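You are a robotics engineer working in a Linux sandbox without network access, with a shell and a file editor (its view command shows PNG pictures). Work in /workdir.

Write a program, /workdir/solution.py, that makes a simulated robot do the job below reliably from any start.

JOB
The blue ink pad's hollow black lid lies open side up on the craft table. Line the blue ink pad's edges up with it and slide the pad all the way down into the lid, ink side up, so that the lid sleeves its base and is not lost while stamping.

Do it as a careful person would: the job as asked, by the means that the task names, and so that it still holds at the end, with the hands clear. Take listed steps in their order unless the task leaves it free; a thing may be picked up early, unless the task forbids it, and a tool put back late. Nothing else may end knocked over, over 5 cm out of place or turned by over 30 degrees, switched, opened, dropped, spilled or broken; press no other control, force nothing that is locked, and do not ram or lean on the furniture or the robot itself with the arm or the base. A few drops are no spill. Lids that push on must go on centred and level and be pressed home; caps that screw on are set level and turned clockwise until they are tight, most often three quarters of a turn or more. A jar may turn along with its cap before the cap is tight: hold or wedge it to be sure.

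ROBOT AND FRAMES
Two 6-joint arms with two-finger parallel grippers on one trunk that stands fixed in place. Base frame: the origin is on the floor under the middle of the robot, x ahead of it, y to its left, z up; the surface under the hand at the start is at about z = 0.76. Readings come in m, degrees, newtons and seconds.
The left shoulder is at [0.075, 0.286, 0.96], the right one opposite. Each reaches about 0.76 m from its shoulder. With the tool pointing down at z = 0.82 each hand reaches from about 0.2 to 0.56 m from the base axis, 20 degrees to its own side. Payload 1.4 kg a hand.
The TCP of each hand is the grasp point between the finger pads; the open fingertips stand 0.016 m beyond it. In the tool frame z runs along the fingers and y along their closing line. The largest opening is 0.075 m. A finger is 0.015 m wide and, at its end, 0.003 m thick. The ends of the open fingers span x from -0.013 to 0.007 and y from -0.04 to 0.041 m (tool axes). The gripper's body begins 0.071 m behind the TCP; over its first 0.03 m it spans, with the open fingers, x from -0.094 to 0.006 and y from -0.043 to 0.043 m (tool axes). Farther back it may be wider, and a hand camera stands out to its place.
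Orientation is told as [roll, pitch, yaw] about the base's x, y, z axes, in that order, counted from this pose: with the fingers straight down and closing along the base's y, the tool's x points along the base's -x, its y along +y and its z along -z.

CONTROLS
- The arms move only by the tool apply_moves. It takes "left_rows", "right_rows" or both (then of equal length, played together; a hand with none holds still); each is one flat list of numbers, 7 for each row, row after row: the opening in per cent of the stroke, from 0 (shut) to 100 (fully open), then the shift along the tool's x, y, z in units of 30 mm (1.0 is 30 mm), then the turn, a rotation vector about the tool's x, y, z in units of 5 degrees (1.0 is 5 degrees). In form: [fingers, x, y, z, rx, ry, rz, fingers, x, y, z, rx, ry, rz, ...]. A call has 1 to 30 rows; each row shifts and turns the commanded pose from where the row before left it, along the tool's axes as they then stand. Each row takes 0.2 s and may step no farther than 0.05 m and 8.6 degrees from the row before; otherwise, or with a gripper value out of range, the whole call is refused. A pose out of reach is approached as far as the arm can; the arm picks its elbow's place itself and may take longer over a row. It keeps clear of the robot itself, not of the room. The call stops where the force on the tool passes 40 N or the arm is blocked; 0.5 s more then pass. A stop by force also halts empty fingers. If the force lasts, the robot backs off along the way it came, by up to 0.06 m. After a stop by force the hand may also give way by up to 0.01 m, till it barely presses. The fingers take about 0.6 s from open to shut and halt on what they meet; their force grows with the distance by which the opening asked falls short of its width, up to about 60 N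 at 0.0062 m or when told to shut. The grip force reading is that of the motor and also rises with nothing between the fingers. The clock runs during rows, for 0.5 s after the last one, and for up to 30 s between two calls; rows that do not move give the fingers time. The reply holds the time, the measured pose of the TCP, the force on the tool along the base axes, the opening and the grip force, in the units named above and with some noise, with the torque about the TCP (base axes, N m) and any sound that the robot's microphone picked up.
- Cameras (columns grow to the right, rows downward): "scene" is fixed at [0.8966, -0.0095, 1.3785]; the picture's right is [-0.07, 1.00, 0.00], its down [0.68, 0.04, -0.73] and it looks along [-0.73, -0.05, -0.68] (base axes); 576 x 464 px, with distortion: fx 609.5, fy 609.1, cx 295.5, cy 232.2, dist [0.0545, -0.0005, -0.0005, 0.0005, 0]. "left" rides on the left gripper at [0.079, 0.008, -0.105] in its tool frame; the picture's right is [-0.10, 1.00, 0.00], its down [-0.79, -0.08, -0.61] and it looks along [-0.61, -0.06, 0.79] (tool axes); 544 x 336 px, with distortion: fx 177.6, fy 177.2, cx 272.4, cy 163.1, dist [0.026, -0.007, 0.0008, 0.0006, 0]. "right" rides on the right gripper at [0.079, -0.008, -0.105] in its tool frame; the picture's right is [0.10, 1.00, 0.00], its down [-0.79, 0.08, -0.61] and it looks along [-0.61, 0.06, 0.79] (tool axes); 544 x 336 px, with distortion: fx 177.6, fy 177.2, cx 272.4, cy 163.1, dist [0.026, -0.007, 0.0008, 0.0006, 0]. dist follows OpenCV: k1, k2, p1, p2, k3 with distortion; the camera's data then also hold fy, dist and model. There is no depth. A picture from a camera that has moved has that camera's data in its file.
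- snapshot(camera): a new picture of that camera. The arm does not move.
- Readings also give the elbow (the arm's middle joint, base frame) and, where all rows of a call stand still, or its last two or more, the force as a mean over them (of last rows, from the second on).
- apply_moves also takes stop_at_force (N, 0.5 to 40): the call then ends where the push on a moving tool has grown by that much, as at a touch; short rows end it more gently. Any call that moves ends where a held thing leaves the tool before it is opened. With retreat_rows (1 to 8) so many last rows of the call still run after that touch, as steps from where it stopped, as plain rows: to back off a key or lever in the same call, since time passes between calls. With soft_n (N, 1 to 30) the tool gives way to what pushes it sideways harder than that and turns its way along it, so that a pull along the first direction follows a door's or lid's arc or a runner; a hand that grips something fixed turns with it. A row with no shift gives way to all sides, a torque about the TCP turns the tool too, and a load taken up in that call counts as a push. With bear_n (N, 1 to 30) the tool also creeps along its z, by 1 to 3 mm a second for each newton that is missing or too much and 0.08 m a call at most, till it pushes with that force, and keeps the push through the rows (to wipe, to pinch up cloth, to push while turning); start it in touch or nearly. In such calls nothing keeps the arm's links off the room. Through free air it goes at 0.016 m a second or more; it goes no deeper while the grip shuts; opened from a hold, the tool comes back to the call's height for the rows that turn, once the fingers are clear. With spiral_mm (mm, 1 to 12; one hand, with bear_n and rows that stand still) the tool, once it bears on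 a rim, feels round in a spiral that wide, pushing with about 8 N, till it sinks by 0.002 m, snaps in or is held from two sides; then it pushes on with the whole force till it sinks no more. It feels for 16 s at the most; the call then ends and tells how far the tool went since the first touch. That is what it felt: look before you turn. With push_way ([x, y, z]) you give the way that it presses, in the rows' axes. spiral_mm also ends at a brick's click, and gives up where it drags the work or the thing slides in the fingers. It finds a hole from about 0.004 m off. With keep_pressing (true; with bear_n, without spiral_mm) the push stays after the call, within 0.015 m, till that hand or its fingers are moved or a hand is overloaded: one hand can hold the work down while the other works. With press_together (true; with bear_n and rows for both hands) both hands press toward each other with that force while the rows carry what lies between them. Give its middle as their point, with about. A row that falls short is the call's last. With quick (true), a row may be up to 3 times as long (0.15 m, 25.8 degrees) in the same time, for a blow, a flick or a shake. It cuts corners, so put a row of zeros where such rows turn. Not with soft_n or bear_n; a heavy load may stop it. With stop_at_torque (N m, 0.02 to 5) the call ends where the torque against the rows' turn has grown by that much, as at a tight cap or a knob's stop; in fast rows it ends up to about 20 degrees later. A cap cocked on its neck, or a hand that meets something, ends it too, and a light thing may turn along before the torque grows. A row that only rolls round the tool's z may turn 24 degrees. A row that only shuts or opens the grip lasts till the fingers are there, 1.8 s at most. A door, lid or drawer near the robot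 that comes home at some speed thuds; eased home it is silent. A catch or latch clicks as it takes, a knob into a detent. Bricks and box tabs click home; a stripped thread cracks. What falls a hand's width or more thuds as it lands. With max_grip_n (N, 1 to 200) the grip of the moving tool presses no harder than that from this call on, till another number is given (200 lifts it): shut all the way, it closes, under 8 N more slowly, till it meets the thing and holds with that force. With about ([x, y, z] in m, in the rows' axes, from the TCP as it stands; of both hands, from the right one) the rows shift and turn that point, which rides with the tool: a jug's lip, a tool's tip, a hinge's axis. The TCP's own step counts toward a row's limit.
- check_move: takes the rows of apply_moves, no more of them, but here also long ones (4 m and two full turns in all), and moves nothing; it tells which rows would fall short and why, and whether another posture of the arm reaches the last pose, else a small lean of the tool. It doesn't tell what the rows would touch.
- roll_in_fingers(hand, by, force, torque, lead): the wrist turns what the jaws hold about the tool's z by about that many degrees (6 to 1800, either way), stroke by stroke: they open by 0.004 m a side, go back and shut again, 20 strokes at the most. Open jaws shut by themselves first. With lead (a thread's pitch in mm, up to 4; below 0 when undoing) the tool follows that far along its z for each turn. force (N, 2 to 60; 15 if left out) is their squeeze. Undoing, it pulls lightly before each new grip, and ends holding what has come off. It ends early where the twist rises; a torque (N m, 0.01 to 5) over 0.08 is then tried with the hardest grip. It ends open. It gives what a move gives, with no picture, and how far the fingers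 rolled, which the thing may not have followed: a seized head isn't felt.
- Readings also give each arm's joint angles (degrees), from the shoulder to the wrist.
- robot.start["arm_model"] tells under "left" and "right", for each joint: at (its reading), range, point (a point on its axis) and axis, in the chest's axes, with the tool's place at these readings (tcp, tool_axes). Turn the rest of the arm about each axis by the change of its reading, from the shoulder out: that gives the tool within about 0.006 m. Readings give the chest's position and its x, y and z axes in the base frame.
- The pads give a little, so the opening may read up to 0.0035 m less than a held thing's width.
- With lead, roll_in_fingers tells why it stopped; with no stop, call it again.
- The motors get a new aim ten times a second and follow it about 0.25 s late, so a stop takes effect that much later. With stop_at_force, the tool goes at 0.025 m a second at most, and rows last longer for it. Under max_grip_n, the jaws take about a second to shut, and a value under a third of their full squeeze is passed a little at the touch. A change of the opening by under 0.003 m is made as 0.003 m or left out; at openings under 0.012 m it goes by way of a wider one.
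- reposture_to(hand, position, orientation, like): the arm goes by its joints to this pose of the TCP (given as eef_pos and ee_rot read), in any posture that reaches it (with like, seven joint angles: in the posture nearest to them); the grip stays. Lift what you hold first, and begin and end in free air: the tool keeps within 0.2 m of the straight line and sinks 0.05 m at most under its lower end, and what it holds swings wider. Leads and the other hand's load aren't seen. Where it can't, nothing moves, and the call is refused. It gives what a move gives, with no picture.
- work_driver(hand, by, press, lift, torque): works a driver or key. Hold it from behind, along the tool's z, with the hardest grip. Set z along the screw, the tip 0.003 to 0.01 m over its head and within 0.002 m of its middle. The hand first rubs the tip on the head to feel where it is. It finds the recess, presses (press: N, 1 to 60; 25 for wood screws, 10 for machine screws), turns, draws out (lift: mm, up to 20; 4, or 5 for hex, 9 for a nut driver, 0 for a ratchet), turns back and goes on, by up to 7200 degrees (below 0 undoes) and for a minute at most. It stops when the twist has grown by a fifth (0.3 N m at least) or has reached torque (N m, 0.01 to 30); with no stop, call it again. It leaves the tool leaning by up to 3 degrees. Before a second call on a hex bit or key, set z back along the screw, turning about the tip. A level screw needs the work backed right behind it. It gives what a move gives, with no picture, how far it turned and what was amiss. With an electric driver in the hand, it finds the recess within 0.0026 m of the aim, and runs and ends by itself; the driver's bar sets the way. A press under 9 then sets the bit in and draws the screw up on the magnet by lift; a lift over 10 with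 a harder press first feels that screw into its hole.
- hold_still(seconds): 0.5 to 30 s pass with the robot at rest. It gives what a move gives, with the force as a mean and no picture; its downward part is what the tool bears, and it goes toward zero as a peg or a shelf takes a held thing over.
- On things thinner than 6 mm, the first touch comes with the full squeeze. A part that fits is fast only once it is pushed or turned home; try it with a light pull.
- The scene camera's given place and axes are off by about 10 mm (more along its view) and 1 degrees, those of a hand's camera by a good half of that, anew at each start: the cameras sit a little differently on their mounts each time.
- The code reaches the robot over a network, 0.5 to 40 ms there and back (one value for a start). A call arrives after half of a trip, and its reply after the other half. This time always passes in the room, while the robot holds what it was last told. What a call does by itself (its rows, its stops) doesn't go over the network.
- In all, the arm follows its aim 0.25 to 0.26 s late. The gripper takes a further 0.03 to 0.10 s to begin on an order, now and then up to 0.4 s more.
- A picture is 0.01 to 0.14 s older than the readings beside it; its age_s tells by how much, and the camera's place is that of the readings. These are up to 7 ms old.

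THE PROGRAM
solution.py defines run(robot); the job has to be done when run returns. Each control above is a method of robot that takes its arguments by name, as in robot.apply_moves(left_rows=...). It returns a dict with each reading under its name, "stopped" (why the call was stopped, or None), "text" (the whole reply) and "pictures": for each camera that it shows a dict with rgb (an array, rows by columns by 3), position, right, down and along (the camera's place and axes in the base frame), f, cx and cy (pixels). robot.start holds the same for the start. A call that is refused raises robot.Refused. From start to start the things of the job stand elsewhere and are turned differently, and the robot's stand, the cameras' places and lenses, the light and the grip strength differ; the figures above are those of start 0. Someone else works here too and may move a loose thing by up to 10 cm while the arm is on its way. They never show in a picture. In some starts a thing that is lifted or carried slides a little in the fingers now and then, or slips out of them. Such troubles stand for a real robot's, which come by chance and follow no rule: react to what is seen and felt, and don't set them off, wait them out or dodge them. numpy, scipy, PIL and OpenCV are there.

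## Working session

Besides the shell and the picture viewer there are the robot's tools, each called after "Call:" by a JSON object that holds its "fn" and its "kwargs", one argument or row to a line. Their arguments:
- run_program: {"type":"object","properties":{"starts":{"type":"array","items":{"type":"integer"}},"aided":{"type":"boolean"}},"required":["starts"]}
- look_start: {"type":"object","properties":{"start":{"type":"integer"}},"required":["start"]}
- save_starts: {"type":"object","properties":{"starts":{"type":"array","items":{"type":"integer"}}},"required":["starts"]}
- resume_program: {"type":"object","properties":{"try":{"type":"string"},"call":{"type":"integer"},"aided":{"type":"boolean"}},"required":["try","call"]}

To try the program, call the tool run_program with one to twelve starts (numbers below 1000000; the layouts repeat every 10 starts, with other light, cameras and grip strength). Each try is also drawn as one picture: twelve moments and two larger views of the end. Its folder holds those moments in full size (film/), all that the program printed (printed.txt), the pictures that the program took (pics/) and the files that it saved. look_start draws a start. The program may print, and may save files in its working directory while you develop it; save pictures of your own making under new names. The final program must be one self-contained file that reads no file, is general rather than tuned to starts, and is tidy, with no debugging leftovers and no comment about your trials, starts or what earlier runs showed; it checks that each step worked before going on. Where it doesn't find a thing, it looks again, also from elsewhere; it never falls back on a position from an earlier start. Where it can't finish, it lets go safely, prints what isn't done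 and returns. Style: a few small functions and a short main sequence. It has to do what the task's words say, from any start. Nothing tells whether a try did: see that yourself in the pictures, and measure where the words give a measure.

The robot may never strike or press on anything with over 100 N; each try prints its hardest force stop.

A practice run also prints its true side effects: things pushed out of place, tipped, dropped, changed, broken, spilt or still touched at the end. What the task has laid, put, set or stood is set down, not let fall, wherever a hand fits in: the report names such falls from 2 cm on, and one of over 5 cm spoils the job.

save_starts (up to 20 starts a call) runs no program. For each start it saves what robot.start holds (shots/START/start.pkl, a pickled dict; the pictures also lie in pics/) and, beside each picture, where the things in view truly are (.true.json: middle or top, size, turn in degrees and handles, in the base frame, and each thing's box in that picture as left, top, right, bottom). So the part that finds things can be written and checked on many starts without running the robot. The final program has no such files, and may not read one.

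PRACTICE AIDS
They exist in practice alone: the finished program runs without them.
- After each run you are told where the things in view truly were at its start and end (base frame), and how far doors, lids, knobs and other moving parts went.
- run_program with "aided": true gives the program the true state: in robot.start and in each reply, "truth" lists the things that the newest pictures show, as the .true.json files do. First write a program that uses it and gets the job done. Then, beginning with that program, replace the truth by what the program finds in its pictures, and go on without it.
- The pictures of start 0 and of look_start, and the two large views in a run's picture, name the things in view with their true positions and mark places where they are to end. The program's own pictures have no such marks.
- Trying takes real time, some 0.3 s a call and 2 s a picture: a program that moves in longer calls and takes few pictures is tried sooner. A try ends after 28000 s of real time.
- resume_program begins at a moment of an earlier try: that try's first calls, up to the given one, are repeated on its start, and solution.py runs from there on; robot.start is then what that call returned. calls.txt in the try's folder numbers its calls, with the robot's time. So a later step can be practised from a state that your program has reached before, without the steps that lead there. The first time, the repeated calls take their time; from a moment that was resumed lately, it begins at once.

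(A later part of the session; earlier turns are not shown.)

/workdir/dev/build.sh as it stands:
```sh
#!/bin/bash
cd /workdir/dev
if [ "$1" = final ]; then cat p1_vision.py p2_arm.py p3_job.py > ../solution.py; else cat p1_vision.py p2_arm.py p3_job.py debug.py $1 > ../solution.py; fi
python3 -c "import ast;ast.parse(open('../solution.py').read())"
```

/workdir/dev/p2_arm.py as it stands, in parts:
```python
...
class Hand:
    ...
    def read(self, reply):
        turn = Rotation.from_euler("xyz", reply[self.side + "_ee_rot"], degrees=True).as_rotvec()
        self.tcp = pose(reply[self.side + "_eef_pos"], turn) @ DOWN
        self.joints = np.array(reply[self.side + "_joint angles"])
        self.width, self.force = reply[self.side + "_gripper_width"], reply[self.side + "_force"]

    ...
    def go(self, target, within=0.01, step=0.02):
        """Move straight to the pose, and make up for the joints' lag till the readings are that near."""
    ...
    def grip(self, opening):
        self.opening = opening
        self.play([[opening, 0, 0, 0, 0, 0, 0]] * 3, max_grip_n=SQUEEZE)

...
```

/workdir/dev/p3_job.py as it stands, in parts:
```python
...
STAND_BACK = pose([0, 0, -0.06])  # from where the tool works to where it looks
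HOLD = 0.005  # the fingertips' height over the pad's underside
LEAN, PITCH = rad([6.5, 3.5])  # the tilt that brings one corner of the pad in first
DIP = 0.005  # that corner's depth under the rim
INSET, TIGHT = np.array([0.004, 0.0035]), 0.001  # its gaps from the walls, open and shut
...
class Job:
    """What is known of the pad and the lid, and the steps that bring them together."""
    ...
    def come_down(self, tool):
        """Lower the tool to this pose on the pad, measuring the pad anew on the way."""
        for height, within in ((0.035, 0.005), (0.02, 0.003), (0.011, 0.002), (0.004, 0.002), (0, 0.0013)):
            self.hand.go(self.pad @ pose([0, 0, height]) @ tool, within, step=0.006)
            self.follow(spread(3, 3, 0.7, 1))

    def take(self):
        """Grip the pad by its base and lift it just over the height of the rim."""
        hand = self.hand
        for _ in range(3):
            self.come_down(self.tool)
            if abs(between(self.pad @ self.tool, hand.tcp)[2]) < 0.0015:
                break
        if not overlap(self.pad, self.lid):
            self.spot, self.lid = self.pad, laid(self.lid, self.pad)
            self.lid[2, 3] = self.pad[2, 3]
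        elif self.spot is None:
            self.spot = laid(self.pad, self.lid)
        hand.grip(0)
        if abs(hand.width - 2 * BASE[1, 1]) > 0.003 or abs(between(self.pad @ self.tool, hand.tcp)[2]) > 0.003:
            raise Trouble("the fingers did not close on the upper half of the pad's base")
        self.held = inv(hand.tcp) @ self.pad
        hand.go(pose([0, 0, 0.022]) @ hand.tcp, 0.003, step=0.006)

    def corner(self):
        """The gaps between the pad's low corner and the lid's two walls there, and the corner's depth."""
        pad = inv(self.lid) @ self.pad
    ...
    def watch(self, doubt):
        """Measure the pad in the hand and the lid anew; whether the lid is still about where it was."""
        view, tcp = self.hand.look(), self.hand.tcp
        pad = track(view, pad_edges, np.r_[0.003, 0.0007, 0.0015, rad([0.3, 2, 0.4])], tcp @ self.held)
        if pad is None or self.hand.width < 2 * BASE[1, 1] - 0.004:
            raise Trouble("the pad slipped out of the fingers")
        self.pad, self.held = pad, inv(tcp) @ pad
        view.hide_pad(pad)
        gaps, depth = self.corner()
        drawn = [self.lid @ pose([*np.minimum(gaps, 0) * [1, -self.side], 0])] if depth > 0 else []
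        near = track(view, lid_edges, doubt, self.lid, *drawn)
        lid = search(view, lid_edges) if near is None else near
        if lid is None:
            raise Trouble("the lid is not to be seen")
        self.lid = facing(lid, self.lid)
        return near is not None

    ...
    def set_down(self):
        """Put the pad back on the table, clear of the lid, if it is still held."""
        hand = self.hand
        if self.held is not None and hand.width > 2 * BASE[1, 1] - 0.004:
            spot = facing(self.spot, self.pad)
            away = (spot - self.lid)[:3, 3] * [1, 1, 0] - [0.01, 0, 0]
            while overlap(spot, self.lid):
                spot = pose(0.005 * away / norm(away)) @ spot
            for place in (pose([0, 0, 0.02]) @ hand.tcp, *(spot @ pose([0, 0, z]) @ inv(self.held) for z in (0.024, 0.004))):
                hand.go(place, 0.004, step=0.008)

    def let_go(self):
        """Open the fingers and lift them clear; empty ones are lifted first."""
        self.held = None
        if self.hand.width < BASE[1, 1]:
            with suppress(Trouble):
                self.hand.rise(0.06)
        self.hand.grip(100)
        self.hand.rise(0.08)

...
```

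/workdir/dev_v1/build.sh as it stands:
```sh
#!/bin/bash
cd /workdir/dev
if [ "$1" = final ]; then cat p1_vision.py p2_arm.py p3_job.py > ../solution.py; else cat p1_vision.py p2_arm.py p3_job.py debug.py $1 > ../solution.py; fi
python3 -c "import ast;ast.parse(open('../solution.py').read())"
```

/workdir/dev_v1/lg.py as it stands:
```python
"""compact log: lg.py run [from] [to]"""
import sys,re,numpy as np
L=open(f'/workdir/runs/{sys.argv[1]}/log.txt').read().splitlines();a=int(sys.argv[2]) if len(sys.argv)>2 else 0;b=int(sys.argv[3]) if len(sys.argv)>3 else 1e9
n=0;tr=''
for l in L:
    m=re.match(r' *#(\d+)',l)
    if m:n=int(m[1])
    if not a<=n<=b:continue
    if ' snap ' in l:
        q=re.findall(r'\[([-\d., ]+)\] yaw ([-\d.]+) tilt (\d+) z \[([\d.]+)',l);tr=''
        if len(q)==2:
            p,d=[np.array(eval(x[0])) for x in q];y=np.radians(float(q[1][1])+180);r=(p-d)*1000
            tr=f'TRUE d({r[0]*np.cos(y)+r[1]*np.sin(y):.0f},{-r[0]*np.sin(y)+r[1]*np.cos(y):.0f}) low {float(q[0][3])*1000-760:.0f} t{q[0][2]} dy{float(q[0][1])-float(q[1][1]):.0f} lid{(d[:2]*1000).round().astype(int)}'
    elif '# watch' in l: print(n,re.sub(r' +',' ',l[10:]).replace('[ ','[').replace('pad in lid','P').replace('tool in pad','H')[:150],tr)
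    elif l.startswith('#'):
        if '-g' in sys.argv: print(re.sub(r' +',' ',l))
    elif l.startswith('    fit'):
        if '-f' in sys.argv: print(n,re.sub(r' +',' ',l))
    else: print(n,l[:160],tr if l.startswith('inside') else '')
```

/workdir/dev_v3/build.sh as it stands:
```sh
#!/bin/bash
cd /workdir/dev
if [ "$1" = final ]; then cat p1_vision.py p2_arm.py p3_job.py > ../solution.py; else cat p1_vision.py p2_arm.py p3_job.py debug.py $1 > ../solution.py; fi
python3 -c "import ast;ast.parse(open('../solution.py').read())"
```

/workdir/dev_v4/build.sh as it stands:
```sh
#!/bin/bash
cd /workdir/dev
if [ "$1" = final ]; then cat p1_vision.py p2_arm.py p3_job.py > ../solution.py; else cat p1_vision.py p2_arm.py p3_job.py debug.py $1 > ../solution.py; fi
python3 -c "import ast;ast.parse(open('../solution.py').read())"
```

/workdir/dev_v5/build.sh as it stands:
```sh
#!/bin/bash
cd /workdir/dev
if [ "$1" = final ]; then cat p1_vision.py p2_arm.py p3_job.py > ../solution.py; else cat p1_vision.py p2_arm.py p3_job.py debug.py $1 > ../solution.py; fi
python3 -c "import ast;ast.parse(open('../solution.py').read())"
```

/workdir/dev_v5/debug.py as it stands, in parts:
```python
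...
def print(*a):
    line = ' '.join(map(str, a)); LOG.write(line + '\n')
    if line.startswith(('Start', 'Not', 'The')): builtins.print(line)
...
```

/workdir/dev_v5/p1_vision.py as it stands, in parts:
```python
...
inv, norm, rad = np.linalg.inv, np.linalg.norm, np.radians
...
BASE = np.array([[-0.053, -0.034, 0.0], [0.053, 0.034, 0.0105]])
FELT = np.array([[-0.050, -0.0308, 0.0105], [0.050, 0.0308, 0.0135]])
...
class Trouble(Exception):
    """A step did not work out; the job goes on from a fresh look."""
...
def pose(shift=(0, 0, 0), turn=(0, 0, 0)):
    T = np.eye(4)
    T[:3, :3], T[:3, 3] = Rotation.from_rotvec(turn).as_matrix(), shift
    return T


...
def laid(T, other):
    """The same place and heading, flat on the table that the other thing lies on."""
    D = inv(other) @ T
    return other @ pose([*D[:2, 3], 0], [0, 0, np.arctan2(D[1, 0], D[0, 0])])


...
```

View /workdir/runs/030_start209/film.png

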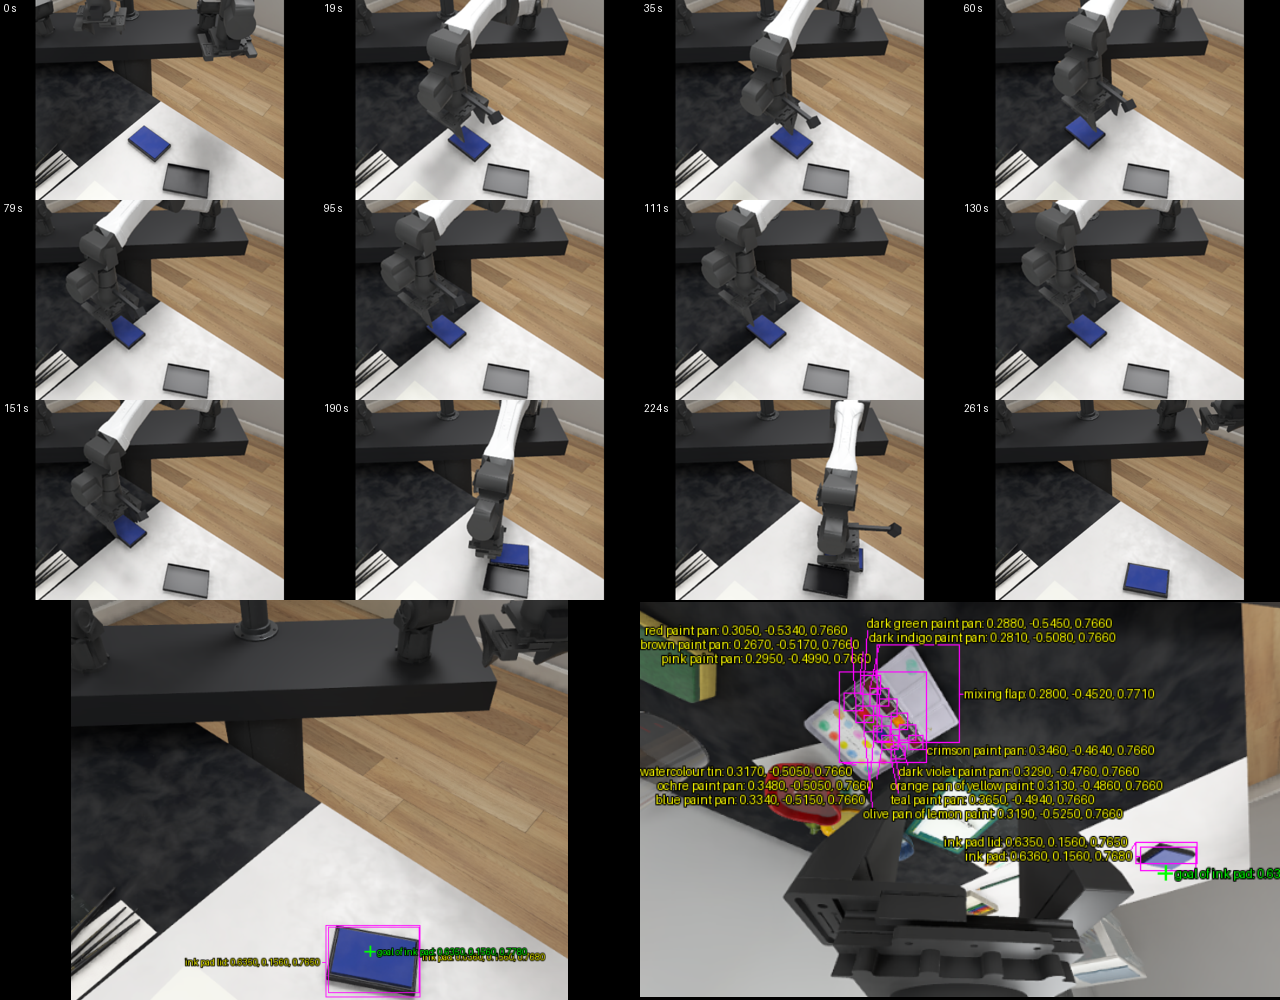

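```bash
cd /workdir && for r in "25 32" "62 73" "94 99" "118 130"; do python3 dev/lg.py 030_start209 $r -g -f | grep -v "r10\|r20" | cut -c1-200; echo; done; grep -E "#(29|30|32|33|70|71|99|124|129) snap" runs/030_start209/log.txt | cut -c1-220; grep -c "left the tool\|slipped" runs/0[12]*/printed.txt | grep -v ":0"
```

```text
#28 t 30.0 go left [0.5117 0.0605 0.7831] x4 err [-0.5 -0.4 -1. ] [ 0.3 -0.1 -0.1] F [-5.2, 3.7, 0.5] w 0.0751 elbow 59.0
29  fit pad_edges r4 n 213 share 1.00 moved [ 0.3 -4.2 0.3] [ 0. -0. 0.1]
29 grip 0 0.0672 34.9 
#31 t 34.0 go left [0.5116 0.0609 0.8058] x1 err [-0.2 -3. 8.4] [ 1.2 -0.2 -0.1] F [-2.6, 2.4, -0.2] w 0.0329 elbow 56.1
31 Starting over: the left arm was stopped: stopped in row 4 (left hand): the held thing left the tool; the commanded pose is now the measured one. 
#32 t 35.1 go left [0.5095 0.0626 0.82 ] x1 err [ 0.2 -0.4 4.3] [ 0.5 -0.2 -0. ] F [7.5, -4.8, -1.4] w 0.0 elbow 52.8
32 grip 100 0.0751 0.2 

62  fit pad_edges r4 n 214 share 1.00 moved [-1.9 -1.1 0.4] [0.1 0. 0.1]
#66 t 84.8 go left [ 0.4692 -0.0146 0.7882] x4 err [-0.2 1.6 -1. ] [-0.1 -0.1 -0. ] F [6.8, -6.4, -0.4] w 0.0751 elbow 51.8
67  fit pad_edges r4 n 214 share 1.00 moved [0.4 0.3 0.5] [ 0. -0. -0.1]
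#69 t 86.6 go left [ 0.4692 -0.0153 0.7847] x2 err [-0.9 -0.5 -0.4] [0.3 0.1 0. ] F [-8.4, 7.1, 0.8] w 0.0751 elbow 52.6
70  fit pad_edges r4 n 214 share 1.00 moved [ 1.5 -0.7 -0.6] [ 0. 0.1 -0.1]
70 grip 0 0.0672 35.5 
#73 t 91.5 go left [ 0.4684 -0.0146 0.8054] x2 err [-0.3 2.3 -7.9] [ 0. -0.1 0.1] F [-8.7, 8.8, 0.0] w 0.014 elbow 48.3
73 Starting over: the left arm was stopped: stopped in row 3 (left hand): the held thing left the tool; the commanded pose is now the measured one. 
73 grip 100 0.0748 0.0 

#94 t 119.9 go left [ 0.4655 -0.0136 0.7948] x2 err [0.2 0.6 0.6] [ 0.2 0.1 -0.2] F [-4.4, 4.7, 0.1] w 0.0748 elbow 53.4
95  fit pad_edges r4 n 214 share 1.00 moved [-0.5 -0.8 0.2] [-0. 0. 0.1]
#96 t 120.9 go left [ 0.4654 -0.013 0.788 ] x1 err [-0.5 1.3 -0.5] [-0. -0.1 0.3] F [6.3, -5.8, -0.8] w 0.0748 elbow 54.6
97  fit pad_edges r4 n 213 share 1.00 moved [-0.8 -0.7 -0.5] [ 0.1 -0. 0. ]
#98 t 121.8 go left [ 0.4656 -0.0121 0.7834] x1 err [-0.6 -0.3 1. ] [0.2 0.1 0.1] F [1.0, -1.4, 0.8] w 0.0748 elbow 55.8
99  fit pad_edges r4 n 213 share 1.00 moved [-0.2 0.4 0.5] [ 0.2 -0. 0.1]
99 grip 0 0.0672 35.7 
99 Starting over: the fingers did not close on the upper half of the pad's base. 
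99 grip 100 0.0751 0.2 

#119 t 150.0 go left [ 0.4646 -0.0119 0.7953] x2 err [-0.4 -0.8 1.2] [-0.3 0.2 0.2] F [-4.7, 4.5, 1.2] w 0.0751 elbow 57.0
120  fit pad_edges r4 n 214 share 1.00 moved [-0.5 -1.1 -0.4] [0. 0. 0.]
#121 t 151.0 go left [ 0.4642 -0.011 0.7878] x1 err [-0.1 -1.2 1.4] [ 0.2 0.1 -0. ] F [-3.5, 3.9, 0.8] w 0.0751 elbow 56.9
122  fit pad_edges r4 n 214 share 1.00 moved [-0.7 -0. -0.2] [-0.1 -0.1 0.2]
#123 t 151.9 go left [ 0.4647 -0.0107 0.7836] x1 err [0.1 0.8 0. ] [0.1 0.1 0.1] F [-2.4, 1.7, 0.7] w 0.0751 elbow 56.0
124  fit pad_edges r4 n 214 share 1.00 moved [-0.9 -0.1 0.1] [ 0.2 -0. -0. ]
124 grip 0 0.0672 35.1 
#127 t 155.9 go left [ 0.4653 -0.0112 0.8028] x2 err [ 0.6 -0. -1.5] [ 0.7 0.1 -0.1] F [2.0, -3.2, -1.5] w 0.061 elbow 52.5
#128 t 161.9 go left [0.559 0.1782 0.8195] x1 err [-1.9 -1.4 1.7] [ 0.4 -0.5 -0.2] F [5.1, -1.6, -2.2] w 0.061 elbow 87.1
129  fit pad_edges r4 n 55 share 0.32 moved [ 2. -0.6 -0.2] [ 0. -0.6 -0.2]
129 Starting over: the pad slipped out of the fingers. 
129 grip 100 0.0751 0.0 

  #29 snap left ink pad: [0.513, 0.066, 0.767] yaw -135.0 tilt 0 z [0.76, 0.774] ink pad lid: [0.636, 0.156, 0.765] yaw -105.0 tilt 0 z [0.76, 0.77]
  #70 snap left ink pad: [0.471, -0.007, 0.767] yaw -136.0 tilt 0 z [0.76, 0.774] ink pad lid: [0.636, 0.156, 0.765] yaw -105.0 tilt 0 z [0.76, 0.77]
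  #99 snap left ink pad: [0.468, -0.004, 0.767] yaw -136.0 tilt 0 z [0.76, 0.774] ink pad lid: [0.636, 0.156, 0.765] yaw -105.0 tilt 0 z [0.76, 0.77]
  #124 snap left ink pad: [0.467, -0.002, 0.767] yaw -136.0 tilt 0 z [0.76, 0.774] ink pad lid: [0.636, 0.156, 0.765] yaw -105.0 tilt 0 z [0.76, 0.77]
  #129 snap left ink pad: [0.562, 0.176, 0.793] yaw -105.0 tilt 21 z [0.77, 0.817] ink pad lid: [0.636, 0.156, 0.765] yaw -105.0 tilt 0 z [0.76, 0.77]
runs/011_start23/printed.txt:2
runs/011_start29/printed.txt:7
runs/015_start0/printed.txt:1
runs/015_start1/printed.txt:1
runs/015_start4/printed.txt:1
runs/016_start28/printed.txt:1
runs/016_start4/printed.txt:1
runs/018_start1/printed.txt:2
runs/019_start40/printed.txt:5
runs/020_start36/printed.txt:1
runs/020_start42/printed.txt:1
runs/021_start54/printed.txt:1
runs/022_start50/printed.txt:1
runs/025_start206/printed.txt:1
```

```bash
cd /workdir && python3 - <<'E'
p='dev/p3_job.py';s=open(p).read()
def rep(a,b):
    global s
    assert s.count(a)==1,a
    s=s.replace(a,b)
rep("""HOLD = 0.005  # the fingertips' height over the pad's underside
""","""HOLD = 0.005  # the fingertips' height over the pad's underside
ON_BASE, ON_FELT = 2 * BASE[1, 1] - 0.004, 2 * FELT[1, 1] - 0.004  # the least openings of fingers that hold it there
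""")
rep("""        hand.go(pose([0, 0, 0.022]) @ hand.tcp, 0.003, step=0.006)
""","""        hand.go(pose([0, 0, 0.022]) @ hand.tcp, 0.003, step=0.006)
        if hand.width < ON_BASE:
            raise Trouble("the pad slipped in the fingers")
""")
rep("""self.hand.width < 2 * BASE[1, 1] - 0.004:
            raise Trouble("the pad slipped out of the fingers")""","""self.hand.width < ON_BASE:
            raise Trouble("the pad slipped in the fingers")""")
rep("hand.width > 2 * BASE[1, 1] - 0.004:","hand.width > ON_FELT:")
rep("if self.hand.width < BASE[1, 1]:","if self.hand.width < ON_FELT:")
open(p,'w').write(s)
E
cat > dev/felt.py <<'E'

# forced: the first grip is on the felt, off-centre; found out after the lift (ST mode 0) or at the first look (mode 1)
_take = Job.take
ST = dict(n=0)
def tk(self):
    ST['n'] += 1
    if ST['n'] > 1: return _take(self)
    hand = self.hand
    self.come_down(pose([0.006, 0, 0.006]) @ self.tool)
    self.spot, self.lid = self.pad, laid(self.lid, self.pad)
    self.lid[2, 3] = self.pad[2, 3]
    hand.grip(0)
    self.held = inv(pose([0, 0, -0.006]) @ hand.tcp) @ self.pad
    hand.go(pose([0, 0, 0.016]) @ hand.tcp, 0.003, step=0.006)
    print('Start test width', hand.width)
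Job.take = tk
E
dev/build.sh felt.py
```

```text
(no output)
```

Call:
{"fn": "run_program", "kwargs": {
  "starts": [203,209,208],
  "aided": true
}}

```text
start 203: the program ran to its end; ended at 94 s after 91 calls; force stops 0; side effects: none; picture: runs/031_start203/film.png
truly, at the start (base frame, m): ink pad middle [0.41, -0.042, 0.767], turned -135.0 degrees; ink pad lid middle [0.53, 0.049, 0.765], turned -105.0 degrees; fine paint brush middle [0.492, -0.317, 0.763], turned -41.0 degrees; thin paint brush middle [0.5, -0.337, 0.764], turned -38.0 degrees; practice card middle [0.601, -0.191, 0.76], turned -131.0 degrees; medium paint brush middle [0.52, -0.33, 0.765], turned -45.0 degrees; thick paint brush middle [0.494, -0.357, 0.766], turned -30.0 degrees; narrow brush towel middle [0.523, -0.342, 0.76], its own corners [[0.468, -0.234, 0.76], [0.413, -0.291, 0.76], [0.578, -0.45, 0.762], [0.633, -0.392, 0.761]], 100% lying open; bottom-edge tape strip middle [0.36, -0.459, 0.764], turned -121.0 degrees; left-edge tape strip middle [0.449, -0.45, 0.764], turned 149.0 degrees; flat greeting card middle [0.686, -0.078, 0.76], turned -138.0 degrees; white wax crayon middle [0.418, -0.482, 0.768], turned 48.0 degrees; watercolour card middle [0.419, -0.496, 0.764], turned -121.0 degrees; large craft mat middle [0.41, -0.499, 0.761], turned -133.0 degrees; small craft mat middle [0.421, -0.497, 0.762], turned -121.0 degrees
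truly, at the end (base frame, m): ink pad middle [0.529, 0.049, 0.768], turned -105.0 degrees; ink pad lid middle [0.53, 0.049, 0.765], turned -105.0 degrees; bottom-edge tape strip middle [0.36, -0.459, 0.764], turned -121.0 degrees; white wax crayon middle [0.418, -0.482, 0.768], turned 48.0 degrees; large craft mat middle [0.41, -0.499, 0.761], turned -133.0 degrees; crimson paint pan middle [0.24, -0.57, 0.766], turned -146.0 degrees; watercolour card middle [0.419, -0.496, 0.764], turned -121.0 degrees; small craft mat middle [0.421, -0.497, 0.762], turned -121.0 degrees; left-edge tape strip middle [0.449, -0.45, 0.764], turned 149.0 degrees; mixing flap middle [0.174, -0.558, 0.771], turned to 180.0 degrees (shut 0.0, open 180.0); right-edge tape strip middle [0.392, -0.543, 0.764], turned 149.0 degrees; dark violet paint pan middle [0.223, -0.582, 0.766], turned -146.0 degrees; teal paint pan middle [0.259, -0.6, 0.766], turned -146.0 degrees; orange pan of yellow paint middle [0.207, -0.592, 0.766], turned -146.0 degrees; ochre paint pan middle [0.242, -0.611, 0.766], turned -146.0 degrees; pink paint pan middle [0.189, -0.605, 0.766], turned -146.0 degrees
truly, parts that move: mixing flap turns from 0 (shut) to 180 (open) degrees: 180 at the start, 180 to 180 on the way, 180 at the end
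Start test width 0.0609
Starting over: the pad slipped in the fingers.
The pad is seated in its lid.

start 209: the program ran to its end; ended at 123 s after 108 calls; force stops 0; side effects: none; picture: runs/031_start209/film.png
truly, at the start (base frame, m): ink pad middle [0.516, 0.064, 0.767], turned -135.0 degrees; ink pad lid middle [0.636, 0.156, 0.765], turned -105.0 degrees; fine paint brush middle [0.598, -0.211, 0.763], turned -41.0 degrees; bottom-edge tape strip middle [0.466, -0.353, 0.764], turned -121.0 degrees; thin paint brush middle [0.606, -0.231, 0.764], turned -38.0 degrees
truly, at the end (base frame, m): ink pad middle [0.634, 0.156, 0.768], turned -105.0 degrees; ink pad lid middle [0.635, 0.157, 0.765], turned -105.0 degrees; mixing flap middle [0.28, -0.452, 0.771], turned to 180.0 degrees (shut 0.0, open 180.0); dark violet paint pan middle [0.329, -0.476, 0.766], turned -146.0 degrees; crimson paint pan middle [0.346, -0.464, 0.766], turned -146.0 degrees; orange pan of yellow paint middle [0.313, -0.486, 0.766], turned -146.0 degrees; pink paint pan middle [0.295, -0.499, 0.766], turned -146.0 degrees; dark indigo paint pan middle [0.281, -0.508, 0.766], turned -146.0 degrees; watercolour tin middle [0.317, -0.505, 0.766], turned -146.0 degrees; brown paint pan middle [0.267, -0.517, 0.766], turned -146.0 degrees; ochre paint pan middle [0.348, -0.505, 0.766], turned -146.0 degrees; teal paint pan middle [0.365, -0.494, 0.766], turned -146.0 degrees; blue paint pan middle [0.334, -0.515, 0.766], turned -146.0 degrees; olive pan of lemon paint middle [0.319, -0.525, 0.766], turned -146.0 degrees; red paint pan middle [0.305, -0.534, 0.766], turned -146.0 degrees; dark green paint pan middle [0.288, -0.545, 0.766], turned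 -146.0 degrees
truly, parts that move: mixing flap turns from 0 (shut) to 180 (open) degrees: 180 at the start, 180 to 180 on the way, 180 at the end; watercolour tin lid turns from 0 (shut) to 180 (open) degrees: 180 at the start, 180 to 180 on the way, 180 at the end
Start test width 0.061
Starting over: the pad slipped in the fingers.
The pad is seated in its lid.

start 208: the program ran to its end; ended at 87 s after 96 calls; force stops 0; side effects: none; picture: runs/031_start208/film.png
truly, at the start (base frame, m): ink pad middle [0.445, -0.148, 0.767], turned -135.0 degrees; ink pad lid middle [0.566, -0.057, 0.765], turned -105.0 degrees; fine paint brush middle [0.527, -0.423, 0.763], turned -41.0 degrees; thin paint brush middle [0.535, -0.443, 0.764], turned -38.0 degrees; medium paint brush middle [0.555, -0.436, 0.765], turned -45.0 degrees; thick paint brush middle [0.529, -0.463, 0.766], turned -30.0 degrees; narrow brush towel middle [0.558, -0.448, 0.76], its own corners [[0.503, -0.34, 0.76], [0.448, -0.397, 0.76], [0.613, -0.556, 0.762], [0.668, -0.498, 0.761]], 100% lying open; bottom-edge tape strip middle [0.396, -0.565, 0.764], turned -121.0 degrees; practice card middle [0.636, -0.297, 0.76], turned -131.0 degrees; left-edge tape strip middle [0.484, -0.556, 0.764], turned 149.0 degrees; white wax crayon middle [0.453, -0.588, 0.768], turned 48.0 degrees
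truly, at the end (base frame, m): ink pad middle [0.564, -0.057, 0.768], turned -105.0 degrees; ink pad lid middle [0.565, -0.057, 0.765], turned -105.0 degrees; bottom-edge tape strip middle [0.396, -0.565, 0.764], turned -121.0 degrees; fine paint brush middle [0.527, -0.423, 0.763], turned -41.0 degrees; white wax crayon middle [0.453, -0.588, 0.768], turned 48.0 degrees; left-edge tape strip middle [0.484, -0.556, 0.764], turned 149.0 degrees; thin paint brush middle [0.535, -0.443, 0.764], turned -38.0 degrees; thick paint brush middle [0.529, -0.463, 0.766], turned -30.0 degrees; large craft mat middle [0.446, -0.605, 0.761], turned -133.0 degrees; watercolour card middle [0.455, -0.602, 0.764], turned -121.0 degrees; small craft mat middle [0.456, -0.603, 0.762], turned -121.0 degrees; mixing flap middle [0.21, -0.664, 0.771], turned to 180.0 degrees (shut 0.0, open 180.0); medium paint brush middle [0.555, -0.436, 0.765], turned -45.0 degrees; crimson paint pan middle [0.276, -0.676, 0.766], turned -146.0 degrees; narrow brush towel middle [0.558, -0.448, 0.76], its own corners [[0.503, -0.34, 0.76], [0.448, -0.397, 0.76], [0.613, -0.556, 0.762], [0.668, -0.498, 0.761]], 100% lying open; right-edge tape strip middle [0.427, -0.649, 0.764], turned 149.0 degrees
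truly, parts that move: mixing flap turns from 0 (shut) to 180 (open) degrees: 180 at the start, 180 to 180 on the way, 180 at the end
Start test width 0.064
Starting over: the right arm was stopped: stopped in row 7 (right hand): the held thing left the tool; the commanded pose is now the measured one.
Starting over: the right arm was stopped: stopped in row 3 (right hand): the held thing left the tool; the commanded pose is now the measured one.
The pad is seated in its lid.
```

```bash
cd /workdir && dev/build.sh final && md5sum solution.py && wc -l solution.py && grep -nE "truth|pickle|open\(|debug|DBG|ST\[" solution.py; awk 'length>125' solution.py; rm -rf dev_v6; cp -r dev dev_v6
```

```text
eca70f08df7c23b0c6e127b0e80a4e20  solution.py
764 solution.py
```

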